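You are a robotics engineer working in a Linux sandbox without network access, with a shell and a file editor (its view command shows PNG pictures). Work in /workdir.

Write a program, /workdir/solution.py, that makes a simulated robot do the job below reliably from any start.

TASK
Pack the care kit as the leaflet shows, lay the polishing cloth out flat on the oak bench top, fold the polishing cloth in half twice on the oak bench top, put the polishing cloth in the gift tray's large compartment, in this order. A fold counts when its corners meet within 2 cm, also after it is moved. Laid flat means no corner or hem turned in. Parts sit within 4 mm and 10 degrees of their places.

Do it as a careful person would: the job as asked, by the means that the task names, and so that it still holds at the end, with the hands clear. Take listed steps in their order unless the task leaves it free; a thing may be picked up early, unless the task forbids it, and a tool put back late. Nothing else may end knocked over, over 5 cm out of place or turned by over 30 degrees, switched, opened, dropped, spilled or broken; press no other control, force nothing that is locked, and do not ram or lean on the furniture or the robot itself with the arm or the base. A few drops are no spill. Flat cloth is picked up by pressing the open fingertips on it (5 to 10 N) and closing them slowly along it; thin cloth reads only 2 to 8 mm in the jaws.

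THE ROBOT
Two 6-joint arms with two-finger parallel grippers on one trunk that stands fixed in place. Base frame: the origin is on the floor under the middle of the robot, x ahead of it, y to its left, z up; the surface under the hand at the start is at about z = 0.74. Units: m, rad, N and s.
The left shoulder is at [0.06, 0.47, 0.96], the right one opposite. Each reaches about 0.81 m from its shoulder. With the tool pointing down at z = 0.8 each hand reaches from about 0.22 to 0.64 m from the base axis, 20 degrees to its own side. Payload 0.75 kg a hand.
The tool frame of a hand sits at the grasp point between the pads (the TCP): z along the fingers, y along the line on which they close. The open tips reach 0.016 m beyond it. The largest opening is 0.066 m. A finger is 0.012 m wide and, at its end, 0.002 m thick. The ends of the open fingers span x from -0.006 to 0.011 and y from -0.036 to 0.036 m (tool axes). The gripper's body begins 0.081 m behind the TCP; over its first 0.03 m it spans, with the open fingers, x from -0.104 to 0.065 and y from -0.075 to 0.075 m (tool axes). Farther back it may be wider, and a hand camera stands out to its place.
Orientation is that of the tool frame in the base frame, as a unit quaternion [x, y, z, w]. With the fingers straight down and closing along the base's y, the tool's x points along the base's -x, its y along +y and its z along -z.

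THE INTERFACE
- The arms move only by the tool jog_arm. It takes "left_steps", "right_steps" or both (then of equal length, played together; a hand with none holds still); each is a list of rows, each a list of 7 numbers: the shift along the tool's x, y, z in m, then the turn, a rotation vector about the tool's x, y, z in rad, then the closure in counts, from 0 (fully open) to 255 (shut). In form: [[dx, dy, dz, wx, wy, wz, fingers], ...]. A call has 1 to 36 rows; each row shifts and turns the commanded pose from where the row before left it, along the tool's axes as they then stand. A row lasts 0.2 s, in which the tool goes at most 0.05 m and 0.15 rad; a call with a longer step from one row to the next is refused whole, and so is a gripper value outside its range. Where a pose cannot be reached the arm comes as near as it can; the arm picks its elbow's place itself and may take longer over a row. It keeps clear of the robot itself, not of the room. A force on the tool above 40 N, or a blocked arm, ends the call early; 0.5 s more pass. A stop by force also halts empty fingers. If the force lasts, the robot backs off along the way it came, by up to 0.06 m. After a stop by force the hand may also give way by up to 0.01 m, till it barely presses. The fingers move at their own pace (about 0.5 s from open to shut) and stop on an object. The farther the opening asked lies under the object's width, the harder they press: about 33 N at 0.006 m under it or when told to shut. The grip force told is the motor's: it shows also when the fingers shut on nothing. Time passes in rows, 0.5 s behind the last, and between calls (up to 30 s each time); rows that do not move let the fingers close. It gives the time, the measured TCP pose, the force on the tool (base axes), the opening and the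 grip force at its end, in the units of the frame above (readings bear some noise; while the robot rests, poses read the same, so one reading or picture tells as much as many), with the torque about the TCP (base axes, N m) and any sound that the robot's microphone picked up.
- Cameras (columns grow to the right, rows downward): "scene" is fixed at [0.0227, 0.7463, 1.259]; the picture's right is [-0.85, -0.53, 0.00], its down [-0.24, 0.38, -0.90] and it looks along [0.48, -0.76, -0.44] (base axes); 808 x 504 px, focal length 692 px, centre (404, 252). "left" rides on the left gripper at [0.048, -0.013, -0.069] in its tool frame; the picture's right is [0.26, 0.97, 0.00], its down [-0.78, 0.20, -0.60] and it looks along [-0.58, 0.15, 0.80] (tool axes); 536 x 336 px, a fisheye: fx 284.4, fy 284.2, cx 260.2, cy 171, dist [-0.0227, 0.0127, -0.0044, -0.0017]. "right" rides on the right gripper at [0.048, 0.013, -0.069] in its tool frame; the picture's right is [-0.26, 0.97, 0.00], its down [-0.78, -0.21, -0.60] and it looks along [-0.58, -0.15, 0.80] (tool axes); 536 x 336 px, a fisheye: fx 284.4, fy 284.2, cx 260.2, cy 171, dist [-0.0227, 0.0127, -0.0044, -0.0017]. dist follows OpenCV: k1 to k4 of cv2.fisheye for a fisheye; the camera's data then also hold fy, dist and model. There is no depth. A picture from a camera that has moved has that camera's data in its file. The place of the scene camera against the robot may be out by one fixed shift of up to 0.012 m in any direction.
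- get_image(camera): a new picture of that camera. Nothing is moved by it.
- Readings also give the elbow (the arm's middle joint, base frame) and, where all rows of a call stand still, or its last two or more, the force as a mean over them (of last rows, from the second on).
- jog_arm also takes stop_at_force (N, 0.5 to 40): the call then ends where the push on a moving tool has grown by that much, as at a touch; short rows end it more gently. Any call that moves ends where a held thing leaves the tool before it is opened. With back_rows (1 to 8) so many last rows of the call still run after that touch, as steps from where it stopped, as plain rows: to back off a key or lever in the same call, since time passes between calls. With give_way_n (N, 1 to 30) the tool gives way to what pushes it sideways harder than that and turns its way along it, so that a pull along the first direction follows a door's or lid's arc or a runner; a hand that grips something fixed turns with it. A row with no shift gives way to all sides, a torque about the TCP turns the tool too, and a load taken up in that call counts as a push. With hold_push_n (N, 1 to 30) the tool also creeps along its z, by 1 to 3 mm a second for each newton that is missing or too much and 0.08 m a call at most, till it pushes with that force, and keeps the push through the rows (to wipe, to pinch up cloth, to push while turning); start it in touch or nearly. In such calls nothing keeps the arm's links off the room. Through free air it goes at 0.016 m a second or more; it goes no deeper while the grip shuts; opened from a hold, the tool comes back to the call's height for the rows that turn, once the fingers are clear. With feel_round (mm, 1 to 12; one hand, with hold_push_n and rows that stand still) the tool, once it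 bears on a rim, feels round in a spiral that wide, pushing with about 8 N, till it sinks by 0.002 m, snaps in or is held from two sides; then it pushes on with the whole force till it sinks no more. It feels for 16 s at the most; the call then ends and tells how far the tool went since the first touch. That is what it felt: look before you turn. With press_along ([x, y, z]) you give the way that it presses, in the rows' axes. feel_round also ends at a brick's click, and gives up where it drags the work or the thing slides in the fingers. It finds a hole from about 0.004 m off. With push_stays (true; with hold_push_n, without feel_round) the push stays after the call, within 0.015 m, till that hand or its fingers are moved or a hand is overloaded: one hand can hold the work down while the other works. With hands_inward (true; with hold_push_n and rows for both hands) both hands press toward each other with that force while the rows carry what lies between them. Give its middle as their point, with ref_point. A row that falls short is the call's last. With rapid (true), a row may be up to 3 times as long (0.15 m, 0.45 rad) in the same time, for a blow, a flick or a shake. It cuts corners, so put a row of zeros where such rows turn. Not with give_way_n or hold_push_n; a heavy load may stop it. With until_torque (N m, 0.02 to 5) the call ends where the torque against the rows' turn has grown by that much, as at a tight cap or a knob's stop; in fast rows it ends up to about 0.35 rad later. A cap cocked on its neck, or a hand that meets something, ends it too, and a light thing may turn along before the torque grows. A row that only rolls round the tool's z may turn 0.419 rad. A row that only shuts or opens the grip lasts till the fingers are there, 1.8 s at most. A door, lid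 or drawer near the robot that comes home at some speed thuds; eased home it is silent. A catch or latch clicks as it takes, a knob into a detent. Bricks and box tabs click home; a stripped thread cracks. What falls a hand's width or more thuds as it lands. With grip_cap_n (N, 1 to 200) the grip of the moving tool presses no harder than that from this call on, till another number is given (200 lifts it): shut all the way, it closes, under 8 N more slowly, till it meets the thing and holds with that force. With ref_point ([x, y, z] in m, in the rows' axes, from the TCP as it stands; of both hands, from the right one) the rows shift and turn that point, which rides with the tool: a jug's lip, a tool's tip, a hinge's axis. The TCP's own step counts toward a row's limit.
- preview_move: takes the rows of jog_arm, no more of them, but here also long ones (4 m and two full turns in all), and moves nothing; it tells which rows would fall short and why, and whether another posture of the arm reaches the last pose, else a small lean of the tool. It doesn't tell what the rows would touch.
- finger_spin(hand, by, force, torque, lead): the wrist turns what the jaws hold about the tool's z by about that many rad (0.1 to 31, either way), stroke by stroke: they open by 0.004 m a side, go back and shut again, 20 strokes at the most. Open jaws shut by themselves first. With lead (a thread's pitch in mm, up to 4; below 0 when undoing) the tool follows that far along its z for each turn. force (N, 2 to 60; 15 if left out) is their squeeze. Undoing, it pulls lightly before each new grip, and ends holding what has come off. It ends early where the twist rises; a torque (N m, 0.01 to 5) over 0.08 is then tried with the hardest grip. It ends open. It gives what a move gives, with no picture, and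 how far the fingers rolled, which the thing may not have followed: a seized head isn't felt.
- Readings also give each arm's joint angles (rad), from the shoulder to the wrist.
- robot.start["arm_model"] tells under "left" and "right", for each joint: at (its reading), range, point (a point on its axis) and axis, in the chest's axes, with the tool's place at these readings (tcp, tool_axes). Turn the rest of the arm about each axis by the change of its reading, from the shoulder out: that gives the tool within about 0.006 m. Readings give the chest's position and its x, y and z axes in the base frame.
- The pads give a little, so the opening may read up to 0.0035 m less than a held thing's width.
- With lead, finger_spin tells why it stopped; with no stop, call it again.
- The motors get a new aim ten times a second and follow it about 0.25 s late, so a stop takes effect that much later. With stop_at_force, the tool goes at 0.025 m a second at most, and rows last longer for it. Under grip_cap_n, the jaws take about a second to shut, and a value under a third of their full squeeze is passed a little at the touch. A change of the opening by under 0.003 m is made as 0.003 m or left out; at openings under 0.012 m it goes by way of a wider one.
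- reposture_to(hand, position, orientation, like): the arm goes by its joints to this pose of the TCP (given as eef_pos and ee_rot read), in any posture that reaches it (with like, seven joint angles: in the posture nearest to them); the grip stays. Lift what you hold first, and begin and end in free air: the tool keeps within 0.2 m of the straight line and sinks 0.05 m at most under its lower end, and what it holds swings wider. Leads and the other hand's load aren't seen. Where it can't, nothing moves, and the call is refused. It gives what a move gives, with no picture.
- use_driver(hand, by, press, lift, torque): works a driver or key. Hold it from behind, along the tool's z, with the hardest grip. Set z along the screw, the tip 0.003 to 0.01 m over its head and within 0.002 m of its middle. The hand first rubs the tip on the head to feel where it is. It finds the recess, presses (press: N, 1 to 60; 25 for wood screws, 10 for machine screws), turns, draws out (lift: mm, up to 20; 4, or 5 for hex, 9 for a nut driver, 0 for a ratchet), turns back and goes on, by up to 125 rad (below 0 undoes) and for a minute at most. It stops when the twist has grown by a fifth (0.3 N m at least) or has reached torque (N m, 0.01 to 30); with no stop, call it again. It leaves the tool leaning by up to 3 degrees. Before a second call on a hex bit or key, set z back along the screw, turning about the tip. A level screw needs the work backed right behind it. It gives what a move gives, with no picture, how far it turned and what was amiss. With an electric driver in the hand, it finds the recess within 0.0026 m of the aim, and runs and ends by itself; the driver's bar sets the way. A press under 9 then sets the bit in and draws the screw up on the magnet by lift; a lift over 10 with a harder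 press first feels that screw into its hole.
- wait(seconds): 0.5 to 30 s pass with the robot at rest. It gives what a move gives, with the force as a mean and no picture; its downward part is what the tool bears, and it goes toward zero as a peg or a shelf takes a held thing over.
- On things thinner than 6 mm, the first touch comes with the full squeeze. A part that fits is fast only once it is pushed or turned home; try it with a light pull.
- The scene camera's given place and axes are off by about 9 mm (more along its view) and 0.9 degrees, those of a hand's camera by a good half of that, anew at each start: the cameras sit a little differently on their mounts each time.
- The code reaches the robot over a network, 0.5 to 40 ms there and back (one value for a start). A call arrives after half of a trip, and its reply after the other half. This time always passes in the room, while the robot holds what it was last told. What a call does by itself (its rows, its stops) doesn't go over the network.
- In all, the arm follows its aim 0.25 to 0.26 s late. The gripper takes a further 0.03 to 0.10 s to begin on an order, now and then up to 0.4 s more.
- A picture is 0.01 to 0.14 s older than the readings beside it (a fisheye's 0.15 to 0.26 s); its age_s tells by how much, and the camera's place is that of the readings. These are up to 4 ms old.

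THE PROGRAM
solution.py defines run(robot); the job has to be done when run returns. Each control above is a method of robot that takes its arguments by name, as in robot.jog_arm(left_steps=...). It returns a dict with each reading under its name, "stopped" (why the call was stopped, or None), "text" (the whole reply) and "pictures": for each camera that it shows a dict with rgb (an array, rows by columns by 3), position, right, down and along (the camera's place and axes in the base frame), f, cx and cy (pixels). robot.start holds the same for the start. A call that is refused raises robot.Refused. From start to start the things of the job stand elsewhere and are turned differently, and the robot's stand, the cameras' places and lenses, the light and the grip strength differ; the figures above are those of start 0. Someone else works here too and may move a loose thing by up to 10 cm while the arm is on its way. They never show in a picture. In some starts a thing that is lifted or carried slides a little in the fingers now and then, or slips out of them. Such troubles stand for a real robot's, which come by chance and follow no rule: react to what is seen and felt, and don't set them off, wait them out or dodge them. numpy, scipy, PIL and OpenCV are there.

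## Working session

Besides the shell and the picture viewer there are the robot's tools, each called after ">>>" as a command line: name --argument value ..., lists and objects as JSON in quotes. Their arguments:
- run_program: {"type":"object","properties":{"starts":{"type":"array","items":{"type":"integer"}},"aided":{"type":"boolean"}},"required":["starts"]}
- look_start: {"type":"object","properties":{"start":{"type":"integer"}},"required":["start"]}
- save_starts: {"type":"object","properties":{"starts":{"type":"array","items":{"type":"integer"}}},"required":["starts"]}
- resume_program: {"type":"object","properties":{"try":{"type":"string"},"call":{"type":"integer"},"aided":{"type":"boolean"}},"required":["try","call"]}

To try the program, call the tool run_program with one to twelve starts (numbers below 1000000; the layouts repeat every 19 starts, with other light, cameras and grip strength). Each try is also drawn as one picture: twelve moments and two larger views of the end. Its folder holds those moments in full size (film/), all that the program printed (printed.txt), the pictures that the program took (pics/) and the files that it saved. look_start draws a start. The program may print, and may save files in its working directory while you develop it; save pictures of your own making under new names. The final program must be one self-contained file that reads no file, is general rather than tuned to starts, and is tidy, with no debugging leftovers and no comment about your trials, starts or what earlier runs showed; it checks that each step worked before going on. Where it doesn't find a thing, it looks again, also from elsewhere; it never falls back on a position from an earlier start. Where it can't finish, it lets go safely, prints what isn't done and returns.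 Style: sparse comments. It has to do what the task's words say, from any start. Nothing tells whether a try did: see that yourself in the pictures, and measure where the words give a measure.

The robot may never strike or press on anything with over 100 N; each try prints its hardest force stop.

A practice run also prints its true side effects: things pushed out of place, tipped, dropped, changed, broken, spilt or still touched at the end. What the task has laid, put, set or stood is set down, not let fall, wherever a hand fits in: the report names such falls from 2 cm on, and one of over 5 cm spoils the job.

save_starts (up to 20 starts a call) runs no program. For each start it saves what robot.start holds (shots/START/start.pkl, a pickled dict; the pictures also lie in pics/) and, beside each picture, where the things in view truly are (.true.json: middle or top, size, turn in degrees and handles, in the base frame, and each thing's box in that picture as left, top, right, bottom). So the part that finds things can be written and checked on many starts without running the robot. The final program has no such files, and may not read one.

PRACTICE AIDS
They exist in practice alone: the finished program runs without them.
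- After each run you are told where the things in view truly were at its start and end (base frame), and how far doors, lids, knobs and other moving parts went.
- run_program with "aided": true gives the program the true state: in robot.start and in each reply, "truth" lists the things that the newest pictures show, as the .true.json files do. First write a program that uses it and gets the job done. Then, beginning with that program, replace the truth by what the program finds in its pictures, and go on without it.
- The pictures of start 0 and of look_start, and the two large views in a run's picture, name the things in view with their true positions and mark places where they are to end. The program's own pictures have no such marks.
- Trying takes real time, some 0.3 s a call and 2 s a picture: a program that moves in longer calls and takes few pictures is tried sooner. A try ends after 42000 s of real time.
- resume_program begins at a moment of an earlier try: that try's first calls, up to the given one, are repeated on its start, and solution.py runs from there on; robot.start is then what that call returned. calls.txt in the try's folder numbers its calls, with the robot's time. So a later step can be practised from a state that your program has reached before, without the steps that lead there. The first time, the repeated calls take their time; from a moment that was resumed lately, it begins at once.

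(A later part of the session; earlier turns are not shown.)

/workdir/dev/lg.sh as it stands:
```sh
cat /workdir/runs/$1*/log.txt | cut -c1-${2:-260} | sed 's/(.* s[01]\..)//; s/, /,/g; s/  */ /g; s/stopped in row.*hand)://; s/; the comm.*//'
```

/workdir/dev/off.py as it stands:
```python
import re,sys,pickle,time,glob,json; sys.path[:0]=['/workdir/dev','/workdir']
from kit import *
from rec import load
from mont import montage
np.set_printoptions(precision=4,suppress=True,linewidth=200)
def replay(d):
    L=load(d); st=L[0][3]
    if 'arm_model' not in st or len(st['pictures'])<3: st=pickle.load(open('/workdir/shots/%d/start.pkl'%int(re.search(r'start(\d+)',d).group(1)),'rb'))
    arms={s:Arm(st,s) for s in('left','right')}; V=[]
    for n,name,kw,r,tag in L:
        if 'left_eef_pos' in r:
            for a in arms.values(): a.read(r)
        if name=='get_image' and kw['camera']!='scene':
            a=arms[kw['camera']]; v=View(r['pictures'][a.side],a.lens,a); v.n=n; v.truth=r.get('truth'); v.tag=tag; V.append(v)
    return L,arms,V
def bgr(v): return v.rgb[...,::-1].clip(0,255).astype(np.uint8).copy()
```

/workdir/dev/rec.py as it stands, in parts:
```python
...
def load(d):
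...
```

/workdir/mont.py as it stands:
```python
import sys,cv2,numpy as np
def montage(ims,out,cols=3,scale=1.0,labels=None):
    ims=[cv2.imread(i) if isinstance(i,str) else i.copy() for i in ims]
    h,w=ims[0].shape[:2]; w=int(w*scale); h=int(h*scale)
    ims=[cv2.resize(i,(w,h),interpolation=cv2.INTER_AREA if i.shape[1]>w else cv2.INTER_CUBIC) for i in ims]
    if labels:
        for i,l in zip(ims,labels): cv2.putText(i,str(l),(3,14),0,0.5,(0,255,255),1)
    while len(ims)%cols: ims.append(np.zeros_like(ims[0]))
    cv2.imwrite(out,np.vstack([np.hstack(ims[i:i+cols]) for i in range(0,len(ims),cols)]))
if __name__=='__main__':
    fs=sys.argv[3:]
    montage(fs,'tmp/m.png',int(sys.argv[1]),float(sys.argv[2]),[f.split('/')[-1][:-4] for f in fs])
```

>>> run_program --starts '[0,1,2,3,4,5,6,7,8,9,10,11]' --aided true

```text
start 0: the program ran to its end; ended at 566 s after 305 calls; force stops 0; side effects: care basket was pushed out of place; care cloth is still touched; picture: runs/065_start0/film.png
truly, at the start (base frame, m): silver dip jar middle [0.445, 0.251, 0.772], turned 136.0 degrees; gem wash bottle middle [0.594, 0.18, 0.755], turned -173.0 degrees; rouge stick middle [0.316, 0.266, 0.78], turned 77.0 degrees; polish stick middle [0.387, 0.24, 0.78], turned 2.0 degrees; buffing block middle [0.367, 0.295, 0.771], turned 167.0 degrees; polishing cloth middle [0.572, -0.428, 0.759], its own corners [[0.676, -0.353, 0.781], [0.496, -0.334, 0.745], [0.464, -0.491, 0.745], [0.646, -0.5, 0.747]], 40% lying open; oak bench top top [0.645, 0.085, 0.74], turned -90.0 degrees; gift tray's large compartment top [0.396, 0.085, 0.745], turned -90.0 degrees; care goods board middle [0.44, 0.265, 0.744], turned -90.0 degrees; gift tray middle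 [0.43, 0.085, 0.753], turned -90.0 degrees; care kit leaflet middle [0.77, 0.198, 0.873], turned -87.0 degrees
truly, at the end (base frame, m): silver dip jar middle [0.445, 0.251, 0.772], turned 136.0 degrees; gem wash bottle middle [0.594, 0.18, 0.755], turned -173.0 degrees; rouge stick middle [0.316, 0.266, 0.78], turned 77.0 degrees; polish stick middle [0.387, 0.24, 0.78], turned 2.0 degrees; buffing block middle [0.367, 0.295, 0.771], turned 167.0 degrees; polishing cloth middle [0.408, -0.239, 0.759], its own corners [[0.466, -0.356, 0.741], [0.486, -0.112, 0.757], [0.454, -0.241, 0.821], [0.467, -0.332, 0.741]], 38% lying open; oak bench top top [0.645, 0.085, 0.74], turned -90.0 degrees; gift tray's large compartment top [0.396, 0.085, 0.745], turned -90.0 degrees; care goods board middle [0.44, 0.265, 0.744], turned -90.0 degrees; gift tray middle [0.43, 0.085, 0.753], turned -90.0 degrees; small basket middle [0.718, -0.478, 0.77], turned -90.0 degrees

start 1: the program ran to its end; ended at 469 s after 254 calls; force stops 0; side effects: care basket was pushed out of place; care cloth is still touched; picture: runs/065_start1/film.png
truly, at the start (base frame, m): silver dip jar middle [0.44, 0.313, 0.769], turned 39.0 degrees; gem wash bottle middle [0.545, 0.292, 0.786], turned 25.0 degrees; rouge stick middle [0.502, 0.267, 0.78], turned -91.0 degrees; polish stick middle [0.381, 0.28, 0.78], turned 82.0 degrees; buffing block middle [0.295, 0.286, 0.771], turned -71.0 degrees; polishing cloth middle [0.577, -0.387, 0.759], its own corners [[0.698, -0.346, 0.781], [0.531, -0.275, 0.745], [0.455, -0.415, 0.745], [0.626, -0.478, 0.747]], 41% lying open; oak bench top top [0.645, 0.085, 0.74], turned -90.0 degrees; gift tray's large compartment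 top [0.396, 0.085, 0.745], turned -90.0 degrees; gift tray middle [0.43, 0.085, 0.753], turned -90.0 degrees; care goods board middle [0.435, 0.267, 0.744], turned -91.0 degrees; small basket middle [0.574, -0.384, 0.77], turned -119.0 degrees
truly, at the end (base frame, m): silver dip jar middle [0.44, 0.313, 0.769], turned 39.0 degrees; gem wash bottle middle [0.545, 0.292, 0.786], turned 25.0 degrees; rouge stick middle [0.502, 0.267, 0.78], turned -91.0 degrees; polish stick middle [0.381, 0.28, 0.78], turned 82.0 degrees; buffing block middle [0.295, 0.286, 0.771], turned -71.0 degrees; polishing cloth middle [0.416, -0.252, 0.768], its own corners [[0.48, -0.351, 0.741], [0.473, -0.261, 0.839], [0.468, -0.282, 0.843], [0.472, -0.349, 0.743]], 29% lying open; oak bench top top [0.645, 0.085, 0.74], turned -90.0 degrees; gift tray's large compartment top [0.396, 0.085, 0.745], turned -90.0 degrees; care goods board middle [0.435, 0.267, 0.744], turned -91.0 degrees; gift tray middle [0.43, 0.085, 0.753], turned -90.0 degrees; small basket middle [0.721, -0.478, 0.77], turned -90.0 degrees; teal t-shirt middle [0.627, 0.63, 0.766], its own corners (two of the hem, then the upper outer ends) [[0.604, 0.685, 0.746], [0.651, 0.66, 0.742], [0.593, 0.621, 0.741], [0.773, 0.632, 0.747]], the middle of its top edge [0.665, 0.591, 0.742], 20% lying open

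start 2: the program ran to its end; ended at 444 s after 246 calls; force stops 0; side effects: care basket was pushed out of place; care cloth is still touched; picture: runs/065_start2/film.png
truly, at the start (base frame, m): silver dip jar middle [0.404, 0.24, 0.772], turned 163.0 degrees; gem wash bottle middle [0.562, 0.265, 0.786], turned -90.0 degrees; rouge stick middle [0.507, 0.265, 0.78], turned -90.0 degrees; polish stick middle [0.352, 0.351, 0.75], turned -180.0 degrees; buffing block middle [0.305, 0.242, 0.771], turned -4.0 degrees; polishing cloth middle [0.484, -0.341, 0.759], its own corners [[0.559, -0.238, 0.781], [0.382, -0.275, 0.745], [0.4, -0.434, 0.745], [0.576, -0.387, 0.747]], 41% lying open; oak bench top top [0.645, 0.085, 0.74], turned -90.0 degrees; gift tray's large compartment top [0.396, 0.085, 0.745], turned -90.0 degrees; gift tray middle [0.43, 0.085, 0.753], turned -90.0 degrees; care goods board middle [0.44, 0.265, 0.744], turned -90.0 degrees; small basket middle [0.48, -0.34, 0.77], turned -84.0 degrees
truly, at the end (base frame, m): silver dip jar middle [0.404, 0.24, 0.772], turned 163.0 degrees; gem wash bottle middle [0.562, 0.265, 0.786], turned -90.0 degrees; rouge stick middle [0.507, 0.265, 0.78], turned -90.0 degrees; polish stick middle [0.352, 0.351, 0.75], turned -180.0 degrees; buffing block middle [0.305, 0.242, 0.771], turned -4.0 degrees; polishing cloth middle [0.414, -0.249, 0.761], its own corners [[0.473, -0.36, 0.743], [0.435, -0.322, 0.763], [0.419, -0.311, 0.809], [0.487, -0.165, 0.741]], 33% lying open; oak bench top top [0.645, 0.085, 0.74], turned -90.0 degrees; gift tray's large compartment top [0.396, 0.085, 0.745], turned -90.0 degrees; care goods board middle [0.44, 0.265, 0.744], turned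 -90.0 degrees; gift tray middle [0.43, 0.085, 0.753], turned -90.0 degrees; small basket middle [0.719, -0.476, 0.77], turned -90.0 degrees; teal t-shirt middle [0.627, 0.63, 0.766], its own corners (two of the hem, then the upper outer ends) [[0.604, 0.685, 0.746], [0.651, 0.66, 0.742], [0.593, 0.621, 0.741], [0.773, 0.632, 0.747]], the middle of its top edge [0.665, 0.591, 0.742], 20% lying open

start 3: the program ran to its end; ended at 630 s after 335 calls; force stops 0; side effects: care basket was pushed out of place; care cloth is still touched; picture: runs/065_start3/film.png
truly, at the start (base frame, m): silver dip jar middle [0.446, 0.293, 0.772], turned 47.0 degrees; gem wash bottle middle [0.625, 0.213, 0.778], turned 59.0 degrees; rouge stick middle [0.556, 0.27, 0.78], turned -42.0 degrees; polish stick middle [0.342, 0.206, 0.77], turned -174.0 degrees; buffing block middle [0.355, 0.333, 0.751], turned 110.0 degrees; polishing cloth middle [0.482, -0.459, 0.759], its own corners [[0.591, -0.393, 0.781], [0.413, -0.36, 0.745], [0.369, -0.514, 0.745], [0.55, -0.537, 0.747]], 40% lying open; oak bench top top [0.645, 0.085, 0.74], turned -90.0 degrees; gift tray's large compartment top [0.396, 0.085, 0.745], turned -90.0 degrees; gift tray middle [0.43, 0.085, 0.753], turned -90.0 degrees; small basket middle [0.479, -0.457, 0.77], turned -106.0 degrees; teal t-shirt middle [0.627, 0.63, 0.766], its own corners (two of the hem, then the upper outer ends) [[0.604, 0.685, 0.746], [0.651, 0.66, 0.742], [0.593, 0.621, 0.741], [0.773, 0.632, 0.747]], the middle of its top edge [0.665, 0.591, 0.742], 20% lying open
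truly, at the end (base frame, m): silver dip jar middle [0.446, 0.293, 0.772], turned 47.0 degrees; gem wash bottle middle [0.625, 0.213, 0.778], turned 59.0 degrees; rouge stick middle [0.556, 0.27, 0.78], turned -42.0 degrees; polish stick middle [0.342, 0.206, 0.77], turned -174.0 degrees; buffing block middle [0.355, 0.333, 0.751], turned 110.0 degrees; polishing cloth middle [0.404, -0.249, 0.769], its own corners [[0.476, -0.336, 0.741], [0.443, -0.263, 0.833], [0.43, -0.29, 0.83], [0.455, -0.32, 0.75]], 28% lying open; oak bench top top [0.645, 0.085, 0.74], turned -90.0 degrees; gift tray's large compartment top [0.396, 0.085, 0.745], turned -90.0 degrees; care goods board middle [0.44, 0.265, 0.744], turned -90.0 degrees; gift tray middle [0.43, 0.085, 0.753], turned -90.0 degrees; small basket middle [0.718, -0.481, 0.77], turned -90.0 degrees; teal t-shirt middle [0.627, 0.63, 0.766], its own corners (two of the hem, then the upper outer ends) [[0.604, 0.685, 0.746], [0.651, 0.66, 0.742], [0.593, 0.621, 0.741], [0.773, 0.632, 0.747]], the middle of its top edge [0.665, 0.591, 0.742], 20% lying open

start 4: the program ran to its end; ended at 541 s after 289 calls; force stops 0; side effects: care basket was pushed out of place; care cloth is still touched; picture: runs/065_start4/film.png
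truly, at the start (base frame, m): silver dip jar middle [0.443, 0.265, 0.772], turned -90.0 degrees; gem wash bottle middle [0.636, 0.238, 0.755], turned 85.0 degrees; rouge stick middle [0.386, 0.287, 0.78], turned -91.0 degrees; polish stick middle [0.538, 0.344, 0.75], turned -180.0 degrees; buffing block middle [0.326, 0.265, 0.771], turned -90.0 degrees; polishing cloth middle [0.523, -0.386, 0.759], its own corners [[0.632, -0.319, 0.781], [0.454, -0.287, 0.745], [0.411, -0.441, 0.745], [0.592, -0.463, 0.747]], 40% lying open; oak bench top top [0.645, 0.085, 0.74], turned -90.0 degrees; gift tray's large compartment top [0.396, 0.085, 0.745], turned -90.0 degrees; gift tray middle [0.43, 0.085, 0.753], turned -90.0 degrees; care goods board middle [0.44, 0.265, 0.744], turned -90.0 degrees; small basket middle [0.52, -0.384, 0.77], turned -106.0 degrees
truly, at the end (base frame, m): silver dip jar middle [0.443, 0.265, 0.772], turned -90.0 degrees; gem wash bottle middle [0.636, 0.238, 0.755], turned 85.0 degrees; rouge stick middle [0.386, 0.287, 0.78], turned -91.0 degrees; polish stick middle [0.538, 0.344, 0.75], turned -180.0 degrees; buffing block middle [0.326, 0.265, 0.771], turned -90.0 degrees; polishing cloth middle [0.402, -0.221, 0.747], its own corners [[0.471, -0.088, 0.775], [0.461, -0.085, 0.751], [0.451, -0.357, 0.741], [0.406, -0.34, 0.75]], 45% lying open; oak bench top top [0.645, 0.085, 0.74], turned -90.0 degrees; gift tray's large compartment top [0.396, 0.085, 0.745], turned -90.0 degrees; gift tray middle [0.43, 0.085, 0.753], turned -90.0 degrees; care goods board middle [0.44, 0.265, 0.744], turned -90.0 degrees

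start 5: the program ran to its end; ended at 403 s after 204 calls; force stops 0; side effects: care basket was pushed out of place; care cloth is still touched; picture: runs/065_start5/film.png
truly, at the start (base frame, m): silver dip jar middle [0.326, 0.266, 0.772], turned 96.0 degrees; gem wash bottle middle [0.583, 0.298, 0.786], turned 19.0 degrees; rouge stick middle [0.394, 0.249, 0.78], turned 176.0 degrees; polish stick middle [0.406, 0.348, 0.75], turned 2.0 degrees; buffing block middle [0.524, 0.285, 0.771], turned 37.0 degrees; polishing cloth middle [0.583, -0.443, 0.759], its own corners [[0.709, -0.42, 0.781], [0.555, -0.325, 0.745], [0.458, -0.453, 0.745], [0.619, -0.54, 0.747]], 41% lying open; oak bench top top [0.645, 0.085, 0.74], turned -90.0 degrees; gift tray's large compartment top [0.396, 0.085, 0.745], turned -90.0 degrees; care goods board middle [0.453, 0.269, 0.744], turned -88.0 degrees; gift tray middle [0.43, 0.085, 0.753], turned -90.0 degrees; care kit leaflet middle [0.785, 0.101, 0.873], turned -94.0 degrees
truly, at the end (base frame, m): silver dip jar middle [0.326, 0.266, 0.772], turned 96.0 degrees; gem wash bottle middle [0.583, 0.298, 0.786], turned 19.0 degrees; rouge stick middle [0.394, 0.249, 0.78], turned 176.0 degrees; polish stick middle [0.406, 0.348, 0.75], turned 2.0 degrees; buffing block middle [0.524, 0.285, 0.771], turned 37.0 degrees; polishing cloth middle [0.417, -0.252, 0.759], its own corners [[0.465, -0.357, 0.744], [0.509, -0.209, 0.741], [0.437, -0.305, 0.802], [0.463, -0.357, 0.745]], 35% lying open; oak bench top top [0.645, 0.085, 0.74], turned -90.0 degrees; gift tray's large compartment top [0.396, 0.085, 0.745], turned -90.0 degrees; care goods board middle [0.453, 0.269, 0.744], turned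 -88.0 degrees; gift tray middle [0.43, 0.085, 0.753], turned -90.0 degrees; small basket middle [0.722, -0.482, 0.77], turned -90.0 degrees; teal t-shirt middle [0.627, 0.63, 0.766], its own corners (two of the hem, then the upper outer ends) [[0.604, 0.685, 0.746], [0.651, 0.66, 0.742], [0.593, 0.621, 0.741], [0.773, 0.632, 0.747]], the middle of its top edge [0.665, 0.591, 0.742], 20% lying open

start 6: the program ran to its end; ended at 528 s after 279 calls; force stops 0; side effects: care basket was pushed out of place; picture: runs/065_start6/film.png
truly, at the start (base frame, m): silver dip jar middle [0.398, 0.268, 0.772], turned -91.0 degrees; gem wash bottle middle [0.582, 0.235, 0.757], turned -102.0 degrees; rouge stick middle [0.452, 0.318, 0.772], turned 114.0 degrees; polish stick middle [0.323, 0.208, 0.768], turned 129.0 degrees; buffing block middle [0.283, 0.32, 0.768], turned -52.0 degrees; polishing cloth middle [0.525, -0.379, 0.759], its own corners [[0.608, -0.282, 0.781], [0.429, -0.306, 0.745], [0.435, -0.466, 0.745], [0.614, -0.431, 0.747]], 40% lying open; oak bench top top [0.595, 0.085, 0.74], turned -90.0 degrees; gift tray's large compartment top [0.346, 0.085, 0.745], turned -90.0 degrees; gift tray middle [0.38, 0.085, 0.753], turned -90.0 degrees; care goods board middle [0.394, 0.268, 0.744], turned -91.0 degrees; care kit leaflet middle [0.736, 0.131, 0.873], turned -79.0 degrees; small basket middle [0.522, -0.378, 0.77], turned -88.0 degrees
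truly, at the end (base frame, m): silver dip jar middle [0.398, 0.268, 0.772], turned -91.0 degrees; gem wash bottle middle [0.582, 0.235, 0.757], turned -102.0 degrees; rouge stick middle [0.452, 0.318, 0.772], turned 114.0 degrees; polish stick middle [0.323, 0.208, 0.768], turned 129.0 degrees; buffing block middle [0.283, 0.32, 0.768], turned -52.0 degrees; polishing cloth middle [0.368, -0.222, 0.743], its own corners [[0.507, -0.084, 0.741], [0.47, -0.304, 0.741], [0.23, -0.356, 0.741], [0.24, -0.091, 0.741]], 94% lying open; oak bench top top [0.595, 0.085, 0.74], turned -90.0 degrees; gift tray's large compartment top [0.346, 0.085, 0.745], turned -90.0 degrees; gift tray middle [0.38, 0.085, 0.753], turned -90.0 degrees; care goods board middle [0.394, 0.268, 0.744], turned -91.0 degrees

start 7: the program ran to its end; ended at 514 s after 280 calls; force stops 0; side effects: care basket was pushed out of place; care cloth is still touched; picture: runs/065_start7/film.png
truly, at the start (base frame, m): silver dip jar middle [0.443, 0.265, 0.772], turned -90.0 degrees; gem wash bottle middle [0.558, 0.294, 0.786], turned 25.0 degrees; rouge stick middle [0.544, 0.214, 0.772], turned -174.0 degrees; polish stick middle [0.38, 0.206, 0.77], turned 6.0 degrees; buffing block middle [0.326, 0.265, 0.771], turned -90.0 degrees; polishing cloth middle [0.691, -0.315, 0.759], its own corners [[0.796, -0.241, 0.781], [0.616, -0.22, 0.745], [0.582, -0.377, 0.745], [0.764, -0.387, 0.747]], 40% lying open; oak bench top top [0.645, 0.085, 0.74], turned -90.0 degrees; gift tray's large compartment top [0.396, 0.085, 0.745], turned -90.0 degrees; teal t-shirt middle [0.627, 0.63, 0.766], its own corners (two of the hem, then the upper outer ends) [[0.604, 0.685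, 0.746], [0.651, 0.66, 0.742], [0.593, 0.621, 0.741], [0.773, 0.632, 0.747]], the middle of its top edge [0.665, 0.591, 0.742], 20% lying open; gift tray middle [0.43, 0.085, 0.753], turned -90.0 degrees
truly, at the end (base frame, m): silver dip jar middle [0.443, 0.265, 0.772], turned -90.0 degrees; gem wash bottle middle [0.558, 0.294, 0.786], turned 25.0 degrees; rouge stick middle [0.544, 0.214, 0.772], turned -174.0 degrees; polish stick middle [0.38, 0.206, 0.77], turned 6.0 degrees; buffing block middle [0.326, 0.265, 0.771], turned -90.0 degrees; polishing cloth middle [0.382, -0.247, 0.768], its own corners [[0.39, -0.339, 0.76], [0.427, -0.346, 0.746], [0.43, -0.249, 0.834], [0.379, -0.257, 0.848]], 25% lying open; oak bench top top [0.645, 0.085, 0.74], turned -90.0 degrees; gift tray's large compartment top [0.396, 0.085, 0.745], turned -90.0 degrees; care goods board middle [0.44, 0.265, 0.744], turned -90.0 degrees; gift tray middle [0.43, 0.085, 0.753], turned -90.0 degrees; small basket middle [0.72, -0.475, 0.77], turned -90.0 degrees; teal t-shirt middle [0.627, 0.63, 0.766], its own corners (two of the hem, then the upper outer ends) [[0.604, 0.685, 0.746], [0.651, 0.66, 0.742], [0.593, 0.621, 0.741], [0.773, 0.632, 0.747]], the middle of its top edge [0.665, 0.591, 0.742], 20% lying open

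start 8: the program ran to its end; ended at 389 s after 201 calls; force stops 0; side effects: care basket was pushed out of place; care cloth is still touched; picture: runs/065_start8/film.png
truly, at the start (base frame, m): silver dip jar middle [0.456, 0.273, 0.772], turned -86.0 degrees; gem wash bottle middle [0.516, 0.283, 0.786], turned 179.0 degrees; rouge stick middle [0.637, 0.207, 0.75], turned -170.0 degrees; polish stick middle [0.403, 0.286, 0.78], turned 180.0 degrees; buffing block middle [0.294, 0.279, 0.769], turned -131.0 degrees; polishing cloth middle [0.633, -0.456, 0.759], its own corners [[0.699, -0.346, 0.781], [0.526, -0.401, 0.745], [0.559, -0.557, 0.745], [0.73, -0.493, 0.747]], 40% lying open; oak bench top top [0.645, 0.085, 0.74], turned -90.0 degrees; gift tray's large compartment top [0.395, 0.085, 0.745], turned -90.0 degrees; teal t-shirt middle [0.627, 0.63, 0.766], its own corners (two of the hem, then the upper outer ends) [[0.604, 0.685, 0.746], [0.651, 0.66, 0.742], [0.593, 0.621, 0.741], [0.773, 0.632, 0.747]], the middle of its top edge [0.665, 0.591, 0.742], 20% lying open; gift tray middle [0.43, 0.085, 0.753], turned -90.0 degrees
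truly, at the end (base frame, m): silver dip jar middle [0.456, 0.273, 0.772], turned -86.0 degrees; gem wash bottle middle [0.516, 0.283, 0.786], turned 179.0 degrees; rouge stick middle [0.637, 0.207, 0.75], turned -170.0 degrees; polish stick middle [0.403, 0.286, 0.78], turned 180.0 degrees; buffing block middle [0.294, 0.279, 0.769], turned -131.0 degrees; polishing cloth middle [0.402, -0.23, 0.757], its own corners [[0.498, -0.107, 0.743], [0.428, -0.232, 0.836], [0.46, -0.331, 0.741], [0.456, -0.339, 0.741]], 39% lying open; oak bench top top [0.645, 0.085, 0.74], turned -90.0 degrees; gift tray's large compartment top [0.395, 0.085, 0.745], turned -90.0 degrees; care goods board middle [0.453, 0.272, 0.744], turned -86.0 degrees; gift tray middle [0.43, 0.085, 0.753], turned -90.0 degrees; small basket middle [0.72, -0.475, 0.77], turned -90.0 degrees; teal t-shirt middle [0.627, 0.63, 0.766], its own corners (two of the hem, then the upper outer ends) [[0.604, 0.685, 0.746], [0.651, 0.66, 0.742], [0.593, 0.621, 0.741], [0.773, 0.632, 0.747]], the middle of its top edge [0.665, 0.591, 0.742], 20% lying open

start 9: the program ran to its end; ended at 466 s after 262 calls; force stops 0; side effects: care basket was pushed out of place; care cloth is still touched; picture: runs/065_start9/film.png
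truly, at the start (base frame, m): silver dip jar middle [0.3, 0.265, 0.772], turned 167.0 degrees; gem wash bottle middle [0.578, 0.233, 0.786], turned 119.0 degrees; rouge stick middle [0.497, 0.294, 0.78], turned 12.0 degrees; polish stick middle [0.57, 0.353, 0.75], turned 1.0 degrees; buffing block middle [0.378, 0.333, 0.751], turned -90.0 degrees; polishing cloth middle [0.506, -0.325, 0.759], its own corners [[0.587, -0.226, 0.781], [0.408, -0.253, 0.745], [0.416, -0.413, 0.745], [0.595, -0.376, 0.747]], 40% lying open; oak bench top top [0.645, 0.085, 0.74], turned -90.0 degrees; gift tray's large compartment top [0.395, 0.085, 0.745], turned -90.0 degrees; gift tray middle [0.43, 0.085, 0.753], turned -90.0 degrees; care goods board middle [0.44, 0.265, 0.744], turned -90.0 degrees; small basket middle [0.502, -0.324, 0.77], turned -87.0 degrees; care kit leaflet middle [0.78, 0.054, 0.873], turned -105.0 degrees
truly, at the end (base frame, m): silver dip jar middle [0.3, 0.265, 0.772], turned 167.0 degrees; gem wash bottle middle [0.578, 0.233, 0.786], turned 119.0 degrees; rouge stick middle [0.497, 0.294, 0.78], turned 12.0 degrees; polish stick middle [0.57, 0.353, 0.75], turned 1.0 degrees; buffing block middle [0.378, 0.333, 0.751], turned -90.0 degrees; polishing cloth middle [0.408, -0.181, 0.746], its own corners [[0.467, -0.32, 0.741], [0.449, -0.323, 0.743], [0.474, -0.066, 0.741], [0.48, -0.078, 0.753]], 47% lying open; oak bench top top [0.645, 0.085, 0.74], turned -90.0 degrees; gift tray's large compartment top [0.395, 0.085, 0.745], turned -90.0 degrees; gift tray middle [0.43, 0.085, 0.753], turned -90.0 degrees; care goods board middle [0.44, 0.265, 0.744], turned -90.0 degrees; care kit leaflet middle [0.78, 0.054, 0.873], turned -105.0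 degrees

start 10: the program ran to its end; ended at 521 s after 290 calls; force stops 0; side effects: care basket was pushed out of place; picture: runs/065_start10/film.png
truly, at the start (base frame, m): silver dip jar middle [0.447, 0.243, 0.772], turned -78.0 degrees; gem wash bottle middle [0.627, 0.261, 0.756], turned 88.0 degrees; rouge stick middle [0.301, 0.342, 0.75], turned 0.0 degrees; polish stick middle [0.315, 0.206, 0.77], turned 113.0 degrees; buffing block middle [0.326, 0.265, 0.771], turned -90.0 degrees; polishing cloth middle [0.592, -0.406, 0.759], its own corners [[0.633, -0.285, 0.781], [0.475, -0.374, 0.745], [0.54, -0.52, 0.745], [0.694, -0.422, 0.747]], 40% lying open; oak bench top top [0.645, 0.085, 0.74], turned -90.0 degrees; gift tray's large compartment top [0.396, 0.085, 0.745], turned -90.0 degrees; care goods board middle [0.44, 0.265, 0.744], turned -90.0 degrees; gift tray middle [0.43, 0.085, 0.753], turned -90.0 degrees
truly, at the end (base frame, m): silver dip jar middle [0.447, 0.243, 0.772], turned -78.0 degrees; gem wash bottle middle [0.627, 0.261, 0.756], turned 88.0 degrees; rouge stick middle [0.301, 0.342, 0.75], turned 0.0 degrees; polish stick middle [0.315, 0.206, 0.77], turned 113.0 degrees; buffing block middle [0.326, 0.265, 0.771], turned -90.0 degrees; polishing cloth middle [0.418, -0.174, 0.746], its own corners [[0.457, -0.071, 0.742], [0.31, -0.15, 0.751], [0.357, -0.351, 0.741], [0.338, -0.08, 0.744]], 49% lying open; oak bench top top [0.645, 0.085, 0.74], turned -90.0 degrees; gift tray's large compartment top [0.396, 0.085, 0.745], turned -90.0 degrees; gift tray middle [0.43, 0.085, 0.753], turned -90.0 degrees; care goods board middle [0.44, 0.265, 0.744], turned -90.0 degrees; care kit leaflet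 middle [0.75, 0.059, 0.873], turned -93.0 degrees; small basket middle [0.724, -0.472, 0.77], turned -89.0 degrees

start 11: the program ran to its end; ended at 531 s after 275 calls; force stops 0; side effects: care basket was pushed out of place; picture: runs/065_start11/film.png
truly, at the start (base frame, m): silver dip jar middle [0.448, 0.317, 0.768], turned -91.0 degrees; gem wash bottle middle [0.508, 0.237, 0.786], turned 137.0 degrees; rouge stick middle [0.498, 0.298, 0.78], turned -154.0 degrees; polish stick middle [0.386, 0.204, 0.771], turned -105.0 degrees; buffing block middle [0.285, 0.256, 0.768], turned -104.0 degrees; polishing cloth middle [0.662, -0.487, 0.759], its own corners [[0.778, -0.434, 0.781], [0.604, -0.381, 0.745], [0.543, -0.529, 0.745], [0.72, -0.572, 0.747]], 41% lying open; oak bench top top [0.645, 0.085, 0.74], turned -90.0 degrees; gift tray's large compartment top [0.395, 0.085, 0.745], turned -90.0 degrees; care goods board middle [0.448, 0.265, 0.744], turned -88.0 degrees; gift tray middle [0.43, 0.085, 0.753], turned -90.0 degrees
truly, at the end (base frame, m): silver dip jar middle [0.448, 0.317, 0.768], turned -91.0 degrees; gem wash bottle middle [0.508, 0.237, 0.786], turned 137.0 degrees; rouge stick middle [0.498, 0.298, 0.78], turned -154.0 degrees; polish stick middle [0.386, 0.204, 0.771], turned -105.0 degrees; buffing block middle [0.285, 0.256, 0.768], turned -104.0 degrees; polishing cloth middle [0.423, -0.218, 0.742], its own corners [[0.291, -0.371, 0.744], [0.528, -0.326, 0.765], [0.555, -0.076, 0.741], [0.285, -0.103, 0.741]], 97% lying open; oak bench top top [0.645, 0.085, 0.74], turned -90.0 degrees; gift tray's large compartment top [0.395, 0.085, 0.745], turned -90.0 degrees; gift tray middle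 [0.43, 0.085, 0.753], turned -90.0 degrees; care goods board middle [0.448, 0.265, 0.744], turned -88.0 degrees; teal t-shirt middle [0.627, 0.631, 0.766], its own corners (two of the hem, then the upper outer ends) [[0.604, 0.686, 0.746], [0.65, 0.66, 0.742], [0.593, 0.621, 0.741], [0.773, 0.632, 0.747]], the middle of its top edge [0.665, 0.591, 0.742], 20% lying open
```

```bash
cd /workdir; for k in 0 1 2 3 4 5 7 8 9; do echo "== $k"; awk '/spread@/{f=1} f' runs/065_start$k/log.txt | cut -c1-230 | sed 's/(.* s[01]\..)//; s/, /,/g; s/  */ /g; s/stopped in row.*hand)://; s/; the comm.*//' | grep -v "take_hem@.*right 0\|take_hem@.*left 0\| see@" ; done
```

```text
== 0
 220 438 spread@0 share 0.94 c[424,-208] short 15 w29.5/66.0 [[569,-346,1],[562,-76,1],[283,-75,1],[296,-336,18]] 1.00
 227 451 pinch left True 2.0 [-3,22,6]
 234 463 pinch right True 2.0 [-1,10,12]
 242 471 release [449,-116,17] [441,-351,11] [[473,-371,1],[477,-101,1],[450,-93,15],[440,-342,22]] 0.47
 244 474 first_fold@220 w24.8/25.0 [[475,-371,1],[473,-99,1],[459,-93,4],[472,-354,3]] 0.51
 267 517 extra [[475,-371,1],[473,-99,1],[459,-93,4],[472,-354,3]] 0.51
 274 531 pinch right True 2.7 [32,23,5]
 283 541 pinch right True 1.8 [28,22,20]
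 292 551 pinch right True 2.1 [38,29,-6]
 301 561 pinch right True 8.5 [35,29,-4]
 305 565 second_fold@267 RAISED Trouble('a pose is out of reach')
 305 565 EXC Trouble('a pose is out of reach') [('run',31),('second_fold',2109),('turn_over',2077),('move',583)]
== 1
 178 346 spread@0 share 0.93 c[421,-208] short 12 w30.0/65.6 [[566,-346,1],[558,-74,1],[280,-80,2],[290,-348,3]] 0.99
 185 359 pinch left True 1.9 [1,22,8]
 192 372 pinch right True 1.9 [-2,-13,12]
 200 380 release [453,-109,17] [443,-339,11] [[479,-358,1],[479,-83,1],[445,-86,14],[442,-353,23]] 0.48
 202 383 first_fold@178 w24.8/24.8 [[480,-357,1],[476,-81,1],[486,-87,6],[471,-359,2]] 0.52
 225 429 extra [[480,-357,1],[476,-81,1],[486,-87,6],[471,-359,2]] 0.52
 232 444 pinch right True 2.4 [30,17,11]
 241 453 pinch right True 3.2 [44,18,8]
 250 463 pinch right True 3.5 [46,19,7]
 254 468 second_fold@225 RAISED Trouble('a pose is out of reach')
 254 468 EXC Trouble('a pose is out of reach') [('run',31),('second_fold',2109),('turn_over',2077),('move',583)]
== 2
 179 333 spread@0 share 0.93 c[418,-210] short 15 w29.6/65.9 [[560,-352,5],[293,-342,1],[289,-72,1],[564,-86,1]] 0.96
 186 347 pinch left True 1.6 [0,19,4]
 193 359 pinch right True 2.3 [1,-4,-3]
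 201 367 release [453,-118,18] [442,-349,11] [[475,-374,1],[442,-352,8],[449,-97,14],[479,-101,1]] 0.47
 203 370 first_fold@179 w25.4/25.4 [[474,-375,3],[431,-347,24],[440,-96,10],[476,-100,1]] 0.47
 226 415 extra [[474,-375,3],[431,-347,24],[440,-96,10],[476,-100,1]] 0.47
 233 429 pinch right True 2.0 [16,7,26]
 242 439 pinch right True 8.2 [17,-3,32]
 246 443 second_fold@226 RAISED Trouble('a pose is out of reach')
 246 443 EXC Trouble('a pose is out of reach') [('run',31),('second_fold',2109),('turn_over',2077),('move',583)]
== 3
 276 521 spread@0 share 0.94 c[414,-223] short 17 w29.6/66.0 [[563,-359,1],[545,-91,9],[278,-95,11],[295,-360,1]] 0.98
 283 534 pinch left True 1.9 [11,22,3]
 291 549 pinch right True 1.5 [1,-10,-1]
 299 557 release [424,-101,18] [439,-318,12] [[468,-347,2],[440,-75,9],[434,-79,20],[440,-330,11]] 0.46
 301 565 first_fold@276 w24.8/25.5 [[471,-345,1],[435,-70,6],[443,-72,7],[451,-329,10]] 0.48
 324 610 extra [[471,-345,1],[435,-70,6],[443,-72,7],[451,-329,10]] 0.48
 331 624 pinch right True 5.6 [25,8,15]
 335 629 second_fold@324 RAISED Trouble('a pose is out of reach')
 335 629 EXC Trouble('a pose is out of reach') [('run',31),('second_fold',2109),('turn_over',2077),('move',583)]
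== 4
 196 396 spread@0 share 0.94 c[413,-205] short 13 w30.2/65.9 [[279,-54,9],[551,-71,1],[540,-346,1],[271,-333,1]] 0.99
 203 410 pinch left True 1.5 [0,20,5]
 211 424 pinch right True 1.1 [-4,-11,-2]
 219 433 release [430,-102,14] [423,-339,10] [[427,-81,12],[458,-82,1],[449,-362,1],[420,-351,8]] 0.48
 221 440 first_fold@196 w25.2/25.0 [[438,-85,29],[455,-81,1],[449,-362,1],[404,-348,9]] 0.47
 244 483 extra [[440,-85,29],[455,-81,1],[449,-362,1],[404,-348,10]] 0.47
 251 498 pinch right True 1.9 [33,25,10]
 260 508 pinch right True 2.9 [29,32,-3]
 269 518 pinch right True 2.5 [40,31,14]
 278 529 pinch right True 2.5 [50,34,10]
 287 539 pinch right True 2.5 [44,45,10]
 289 541 take_hem@244 RAISED Trouble("the cloth's hem cannot be pinched")
 289 541 second_fold@244 RAISED Trouble("the cloth's hem cannot be pinched")
 289 541 EXC Trouble("the cloth's hem cannot be pinched") [('run',31),('second_fold',2105),('take_hem',2070)]
== 5
 146 303 spread@0 share 0.95 c[417,-222] short 14 w30.4/65.6 [[555,-370,6],[568,-104,11],[294,-76,1],[281,-353,4]] 1.00
 153 316 pinch left True 1.8 [2,8,-1]
 160 328 pinch right True 1.9 [-1,-18,10]
 168 336 release [471,-120,16] [432,-343,11] [[464,-372,5],[498,-101,3],[472,-110,10],[435,-361,20]] 0.48
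 170 339 first_fold@146 w25.0/24.8 [[464,-371,6],[493,-102,11],[458,-108,17],[426,-354,35]] 0.47
 193 384 extra [[464,-371,6],[493,-102,11],[458,-108,17],[425,-354,35]] 0.47
 200 398 pinch right True 8.3 [14,0,9]
 204 403 second_fold@193 RAISED Trouble('a pose is out of reach')
 204 403 EXC Trouble('a pose is out of reach') [('run',31),('second_fold',2109),('turn_over',2077),('move',583)]
== 7
 195 385 spread@0 share 0.95 c[418,-214] short 12 w30.1/66.0 [[273,-356,2],[544,-357,3],[560,-83,1],[287,-78,13]] 0.99
 202 396 pinch left True 1.9 [-1,14,7]
 209 406 pinch right True 2.2 [-1,-20,7]
 217 414 release [431,-96,17] [402,-330,11] [[400,-351,17],[428,-350,6],[459,-79,1],[426,-81,20]] 0.46
 219 417 first_fold@195 w24.8/25.4 [[394,-348,13],[429,-350,6],[456,-77,1],[405,-84,18]] 0.46
 242 460 extra [[394,-348,13],[429,-350,6],[456,-77,1],[405,-84,17]] 0.46
 249 473 pinch right True 2.5 [-3,0,6]
 258 484 pinch right True 2.2 [-5,1,10]
 267 499 pinch right True 2.8 [-2,1,22]
 276 508 pinch right True 4.3 [-4,0,23]
 280 513 second_fold@242 RAISED Trouble('a pose is out of reach')
 280 513 EXC Trouble('a pose is out of reach') [('run',31),('second_fold',2109),('turn_over',2077),('move',583)]
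== 8
 143 287 spread@0 share 0.92 c[418,-216] short 14 w30.1/66.0 [[554,-68,6],[289,-77,4],[282,-348,2],[553,-348,2]] 0.99
 150 300 pinch left True 1.9 [1,13,12]
 157 312 pinch right True 1.9 [-2,-20,11]
 165 320 release [442,-93,16] [428,-324,13] [[472,-68,1],[441,-78,23],[426,-343,25],[459,-348,2]] 0.51
 167 323 first_fold@143 w24.8/24.8 [[472,-67,1],[463,-74,5],[456,-347,3],[459,-349,1]] 0.51
 190 370 extra [[472,-67,1],[463,-74,5],[456,-347,3],[459,-349,1]] 0.51
 197 384 pinch right True 3.4 [31,14,-1]
 201 389 second_fold@190 RAISED Trouble('a pose is out of reach')
 201 389 EXC Trouble('a pose is out of reach') [('run',31),('second_fold',2109),('turn_over',2077),('move',583)]
== 9
 170 323 spread@0 share 0.93 c[413,-208] short 14 w30.5/65.8 [[271,-349,4],[544,-343,5],[549,-75,1],[274,-77,6]] 0.99
 177 336 pinch left True 2.5 [-7,19,4]
 184 349 pinch right True 1.7 [-2,-17,11]
 192 357 release [435,-82,15] [420,-312,11] [[418,-329,22],[443,-333,7],[461,-60,1],[427,-61,16]] 0.50
 194 361 first_fold@170 w24.9/25.2 [[461,-330,1],[444,-334,3],[457,-57,1],[457,-58,13]] 0.51
 217 409 extra [[461,-330,1],[444,-334,3],[457,-57,1],[457,-58,13]] 0.51
 224 423 pinch right True 1.7 [25,14,29]
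 233 433 pinch right True 2.5 [37,25,13]
 242 442 pinch right True 2.0 [49,12,-3]
 251 453 pinch right True 2.0 [51,8,-6]
 260 464 pinch right True 2.2 [55,21,-3]
 262 466 take_hem@217 RAISED Trouble("the cloth's hem cannot be pinched")
 262 466 second_fold@217 RAISED Trouble("the cloth's hem cannot be pinched")
 262 466 EXC Trouble("the cloth's hem cannot be pinched") [('run',31),('second_fold',2105),('take_hem',2070)]
```

```bash
cd /workdir && cat dev/show.py; ls runs/065_start2/pics | tail -40 | tr '\n' ' '; cat dev/rec.py
```

```text
"""show.py run cols scale n n n ... : pictures of calls"""
from off import *
L=load('/workdir/runs/'+sys.argv[1]); N=list(map(int,sys.argv[4:])); ims=[];lab=[]
for n,name,kw,r,tag in L:
    if n in N:
        for c,p in r['pictures'].items(): ims.append(p['rgb'][...,::-1].copy()); lab.append('%d %s'%(n,c))
        if not r['pictures']: print(n,name,{k:v for k,v in kw.items() if 'steps' not in k},r['stopped'],r['left_eef_pos'],r['left_joint angles'],r['left_ft_force'],r['right_eef_pos'],r['right_joint angles'],r['right_ft_force'],r['text'].split('chest axes')[-1][55:400])
if ims: montage(ims,'/workdir/tmp/m.png',int(sys.argv[2]),float(sys.argv[3]),lab)
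236_left.json 236_left.png 237_right.json 237_right.png 239_right.json 239_right.png 244_right.json 244_right.png 246_right.json 246_right.png 248_right.json 248_right.png 251_right.json 251_right.png 253_right.json 253_right.png 255_right.json 255_right.png 257_right.json 257_right.png 259_right.json 259_right.png 262_right.json 262_right.png 264_right.json 264_right.png 266_right.json 266_right.png 268_right.json 268_right.png 274_right.json 274_right.png 278_right.json 278_right.png 283_right.json 283_right.png 285_right.json 285_right.png 287_right.json 287_right.png import pickle,time,cv2,numpy as np
class Rec:
    """dev proxy: logs every call"""
    def __init__(s,robot):
        s.r=robot; s.start=robot.start; s.Refused=robot.Refused; s.n=0; s.clock=0; s.tag=''
        s.f=open('log.pkl','wb'); s.dump('start',{},robot.start); s.truth=robot.start.get('truth'); s.t0=time.time()
    def dump(s,name,kw,r):
        r=dict(r); r['pictures']={c:{**p,'rgb':cv2.imencode('.png',np.asarray(p['rgb']),[cv2.IMWRITE_PNG_COMPRESSION,1])[1]} for c,p in r.get('pictures',{}).items()}
        pickle.dump((s.n,name,kw,r,s.tag),s.f); s.f.flush()
    def __getattr__(s,name):
        fn=getattr(s.r,name)
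        def call(**kw):
            s.n+=1
            r=fn(**kw)
            if r.get('truth'): s.truth=r['truth']
            if 'clock' in r: s.clock=r['clock']; s.last=r
            s.dump(name,kw,r); return r
        return call
def load(d):
    out=[]
    with open(d+'/log.pkl','rb') as f:
        while True:
            try: x=pickle.load(f)
            except Exception: break
            for p in x[3]['pictures'].values(): p['rgb']=cv2.imdecode(p['rgb'],1)
            out.append(x)
    return out
```

```bash
cd /workdir/dev && cat > b.py <<'EOF'
from off import *
ims=[];lab=[]
for k,end in ((2,226),(4,244),(5,193),(7,242),(1,225)):
    L=load('/workdir/runs/065_start%d'%k)
    P=[(n,r) for n,name,kw,r,tag in L if end-16<n<=end and r['pictures'] and name=='get_image']
    for i in (1,3,5,6):
        n,r=P[i]; ims.append(r['pictures']['right']['rgb'][...,::-1].copy()); lab.append('%d:%d'%(k,n))
montage(ims,'/workdir/tmp/m.png',4,.8,lab)
EOF
python3 b.py
```

```text
(no output)
```

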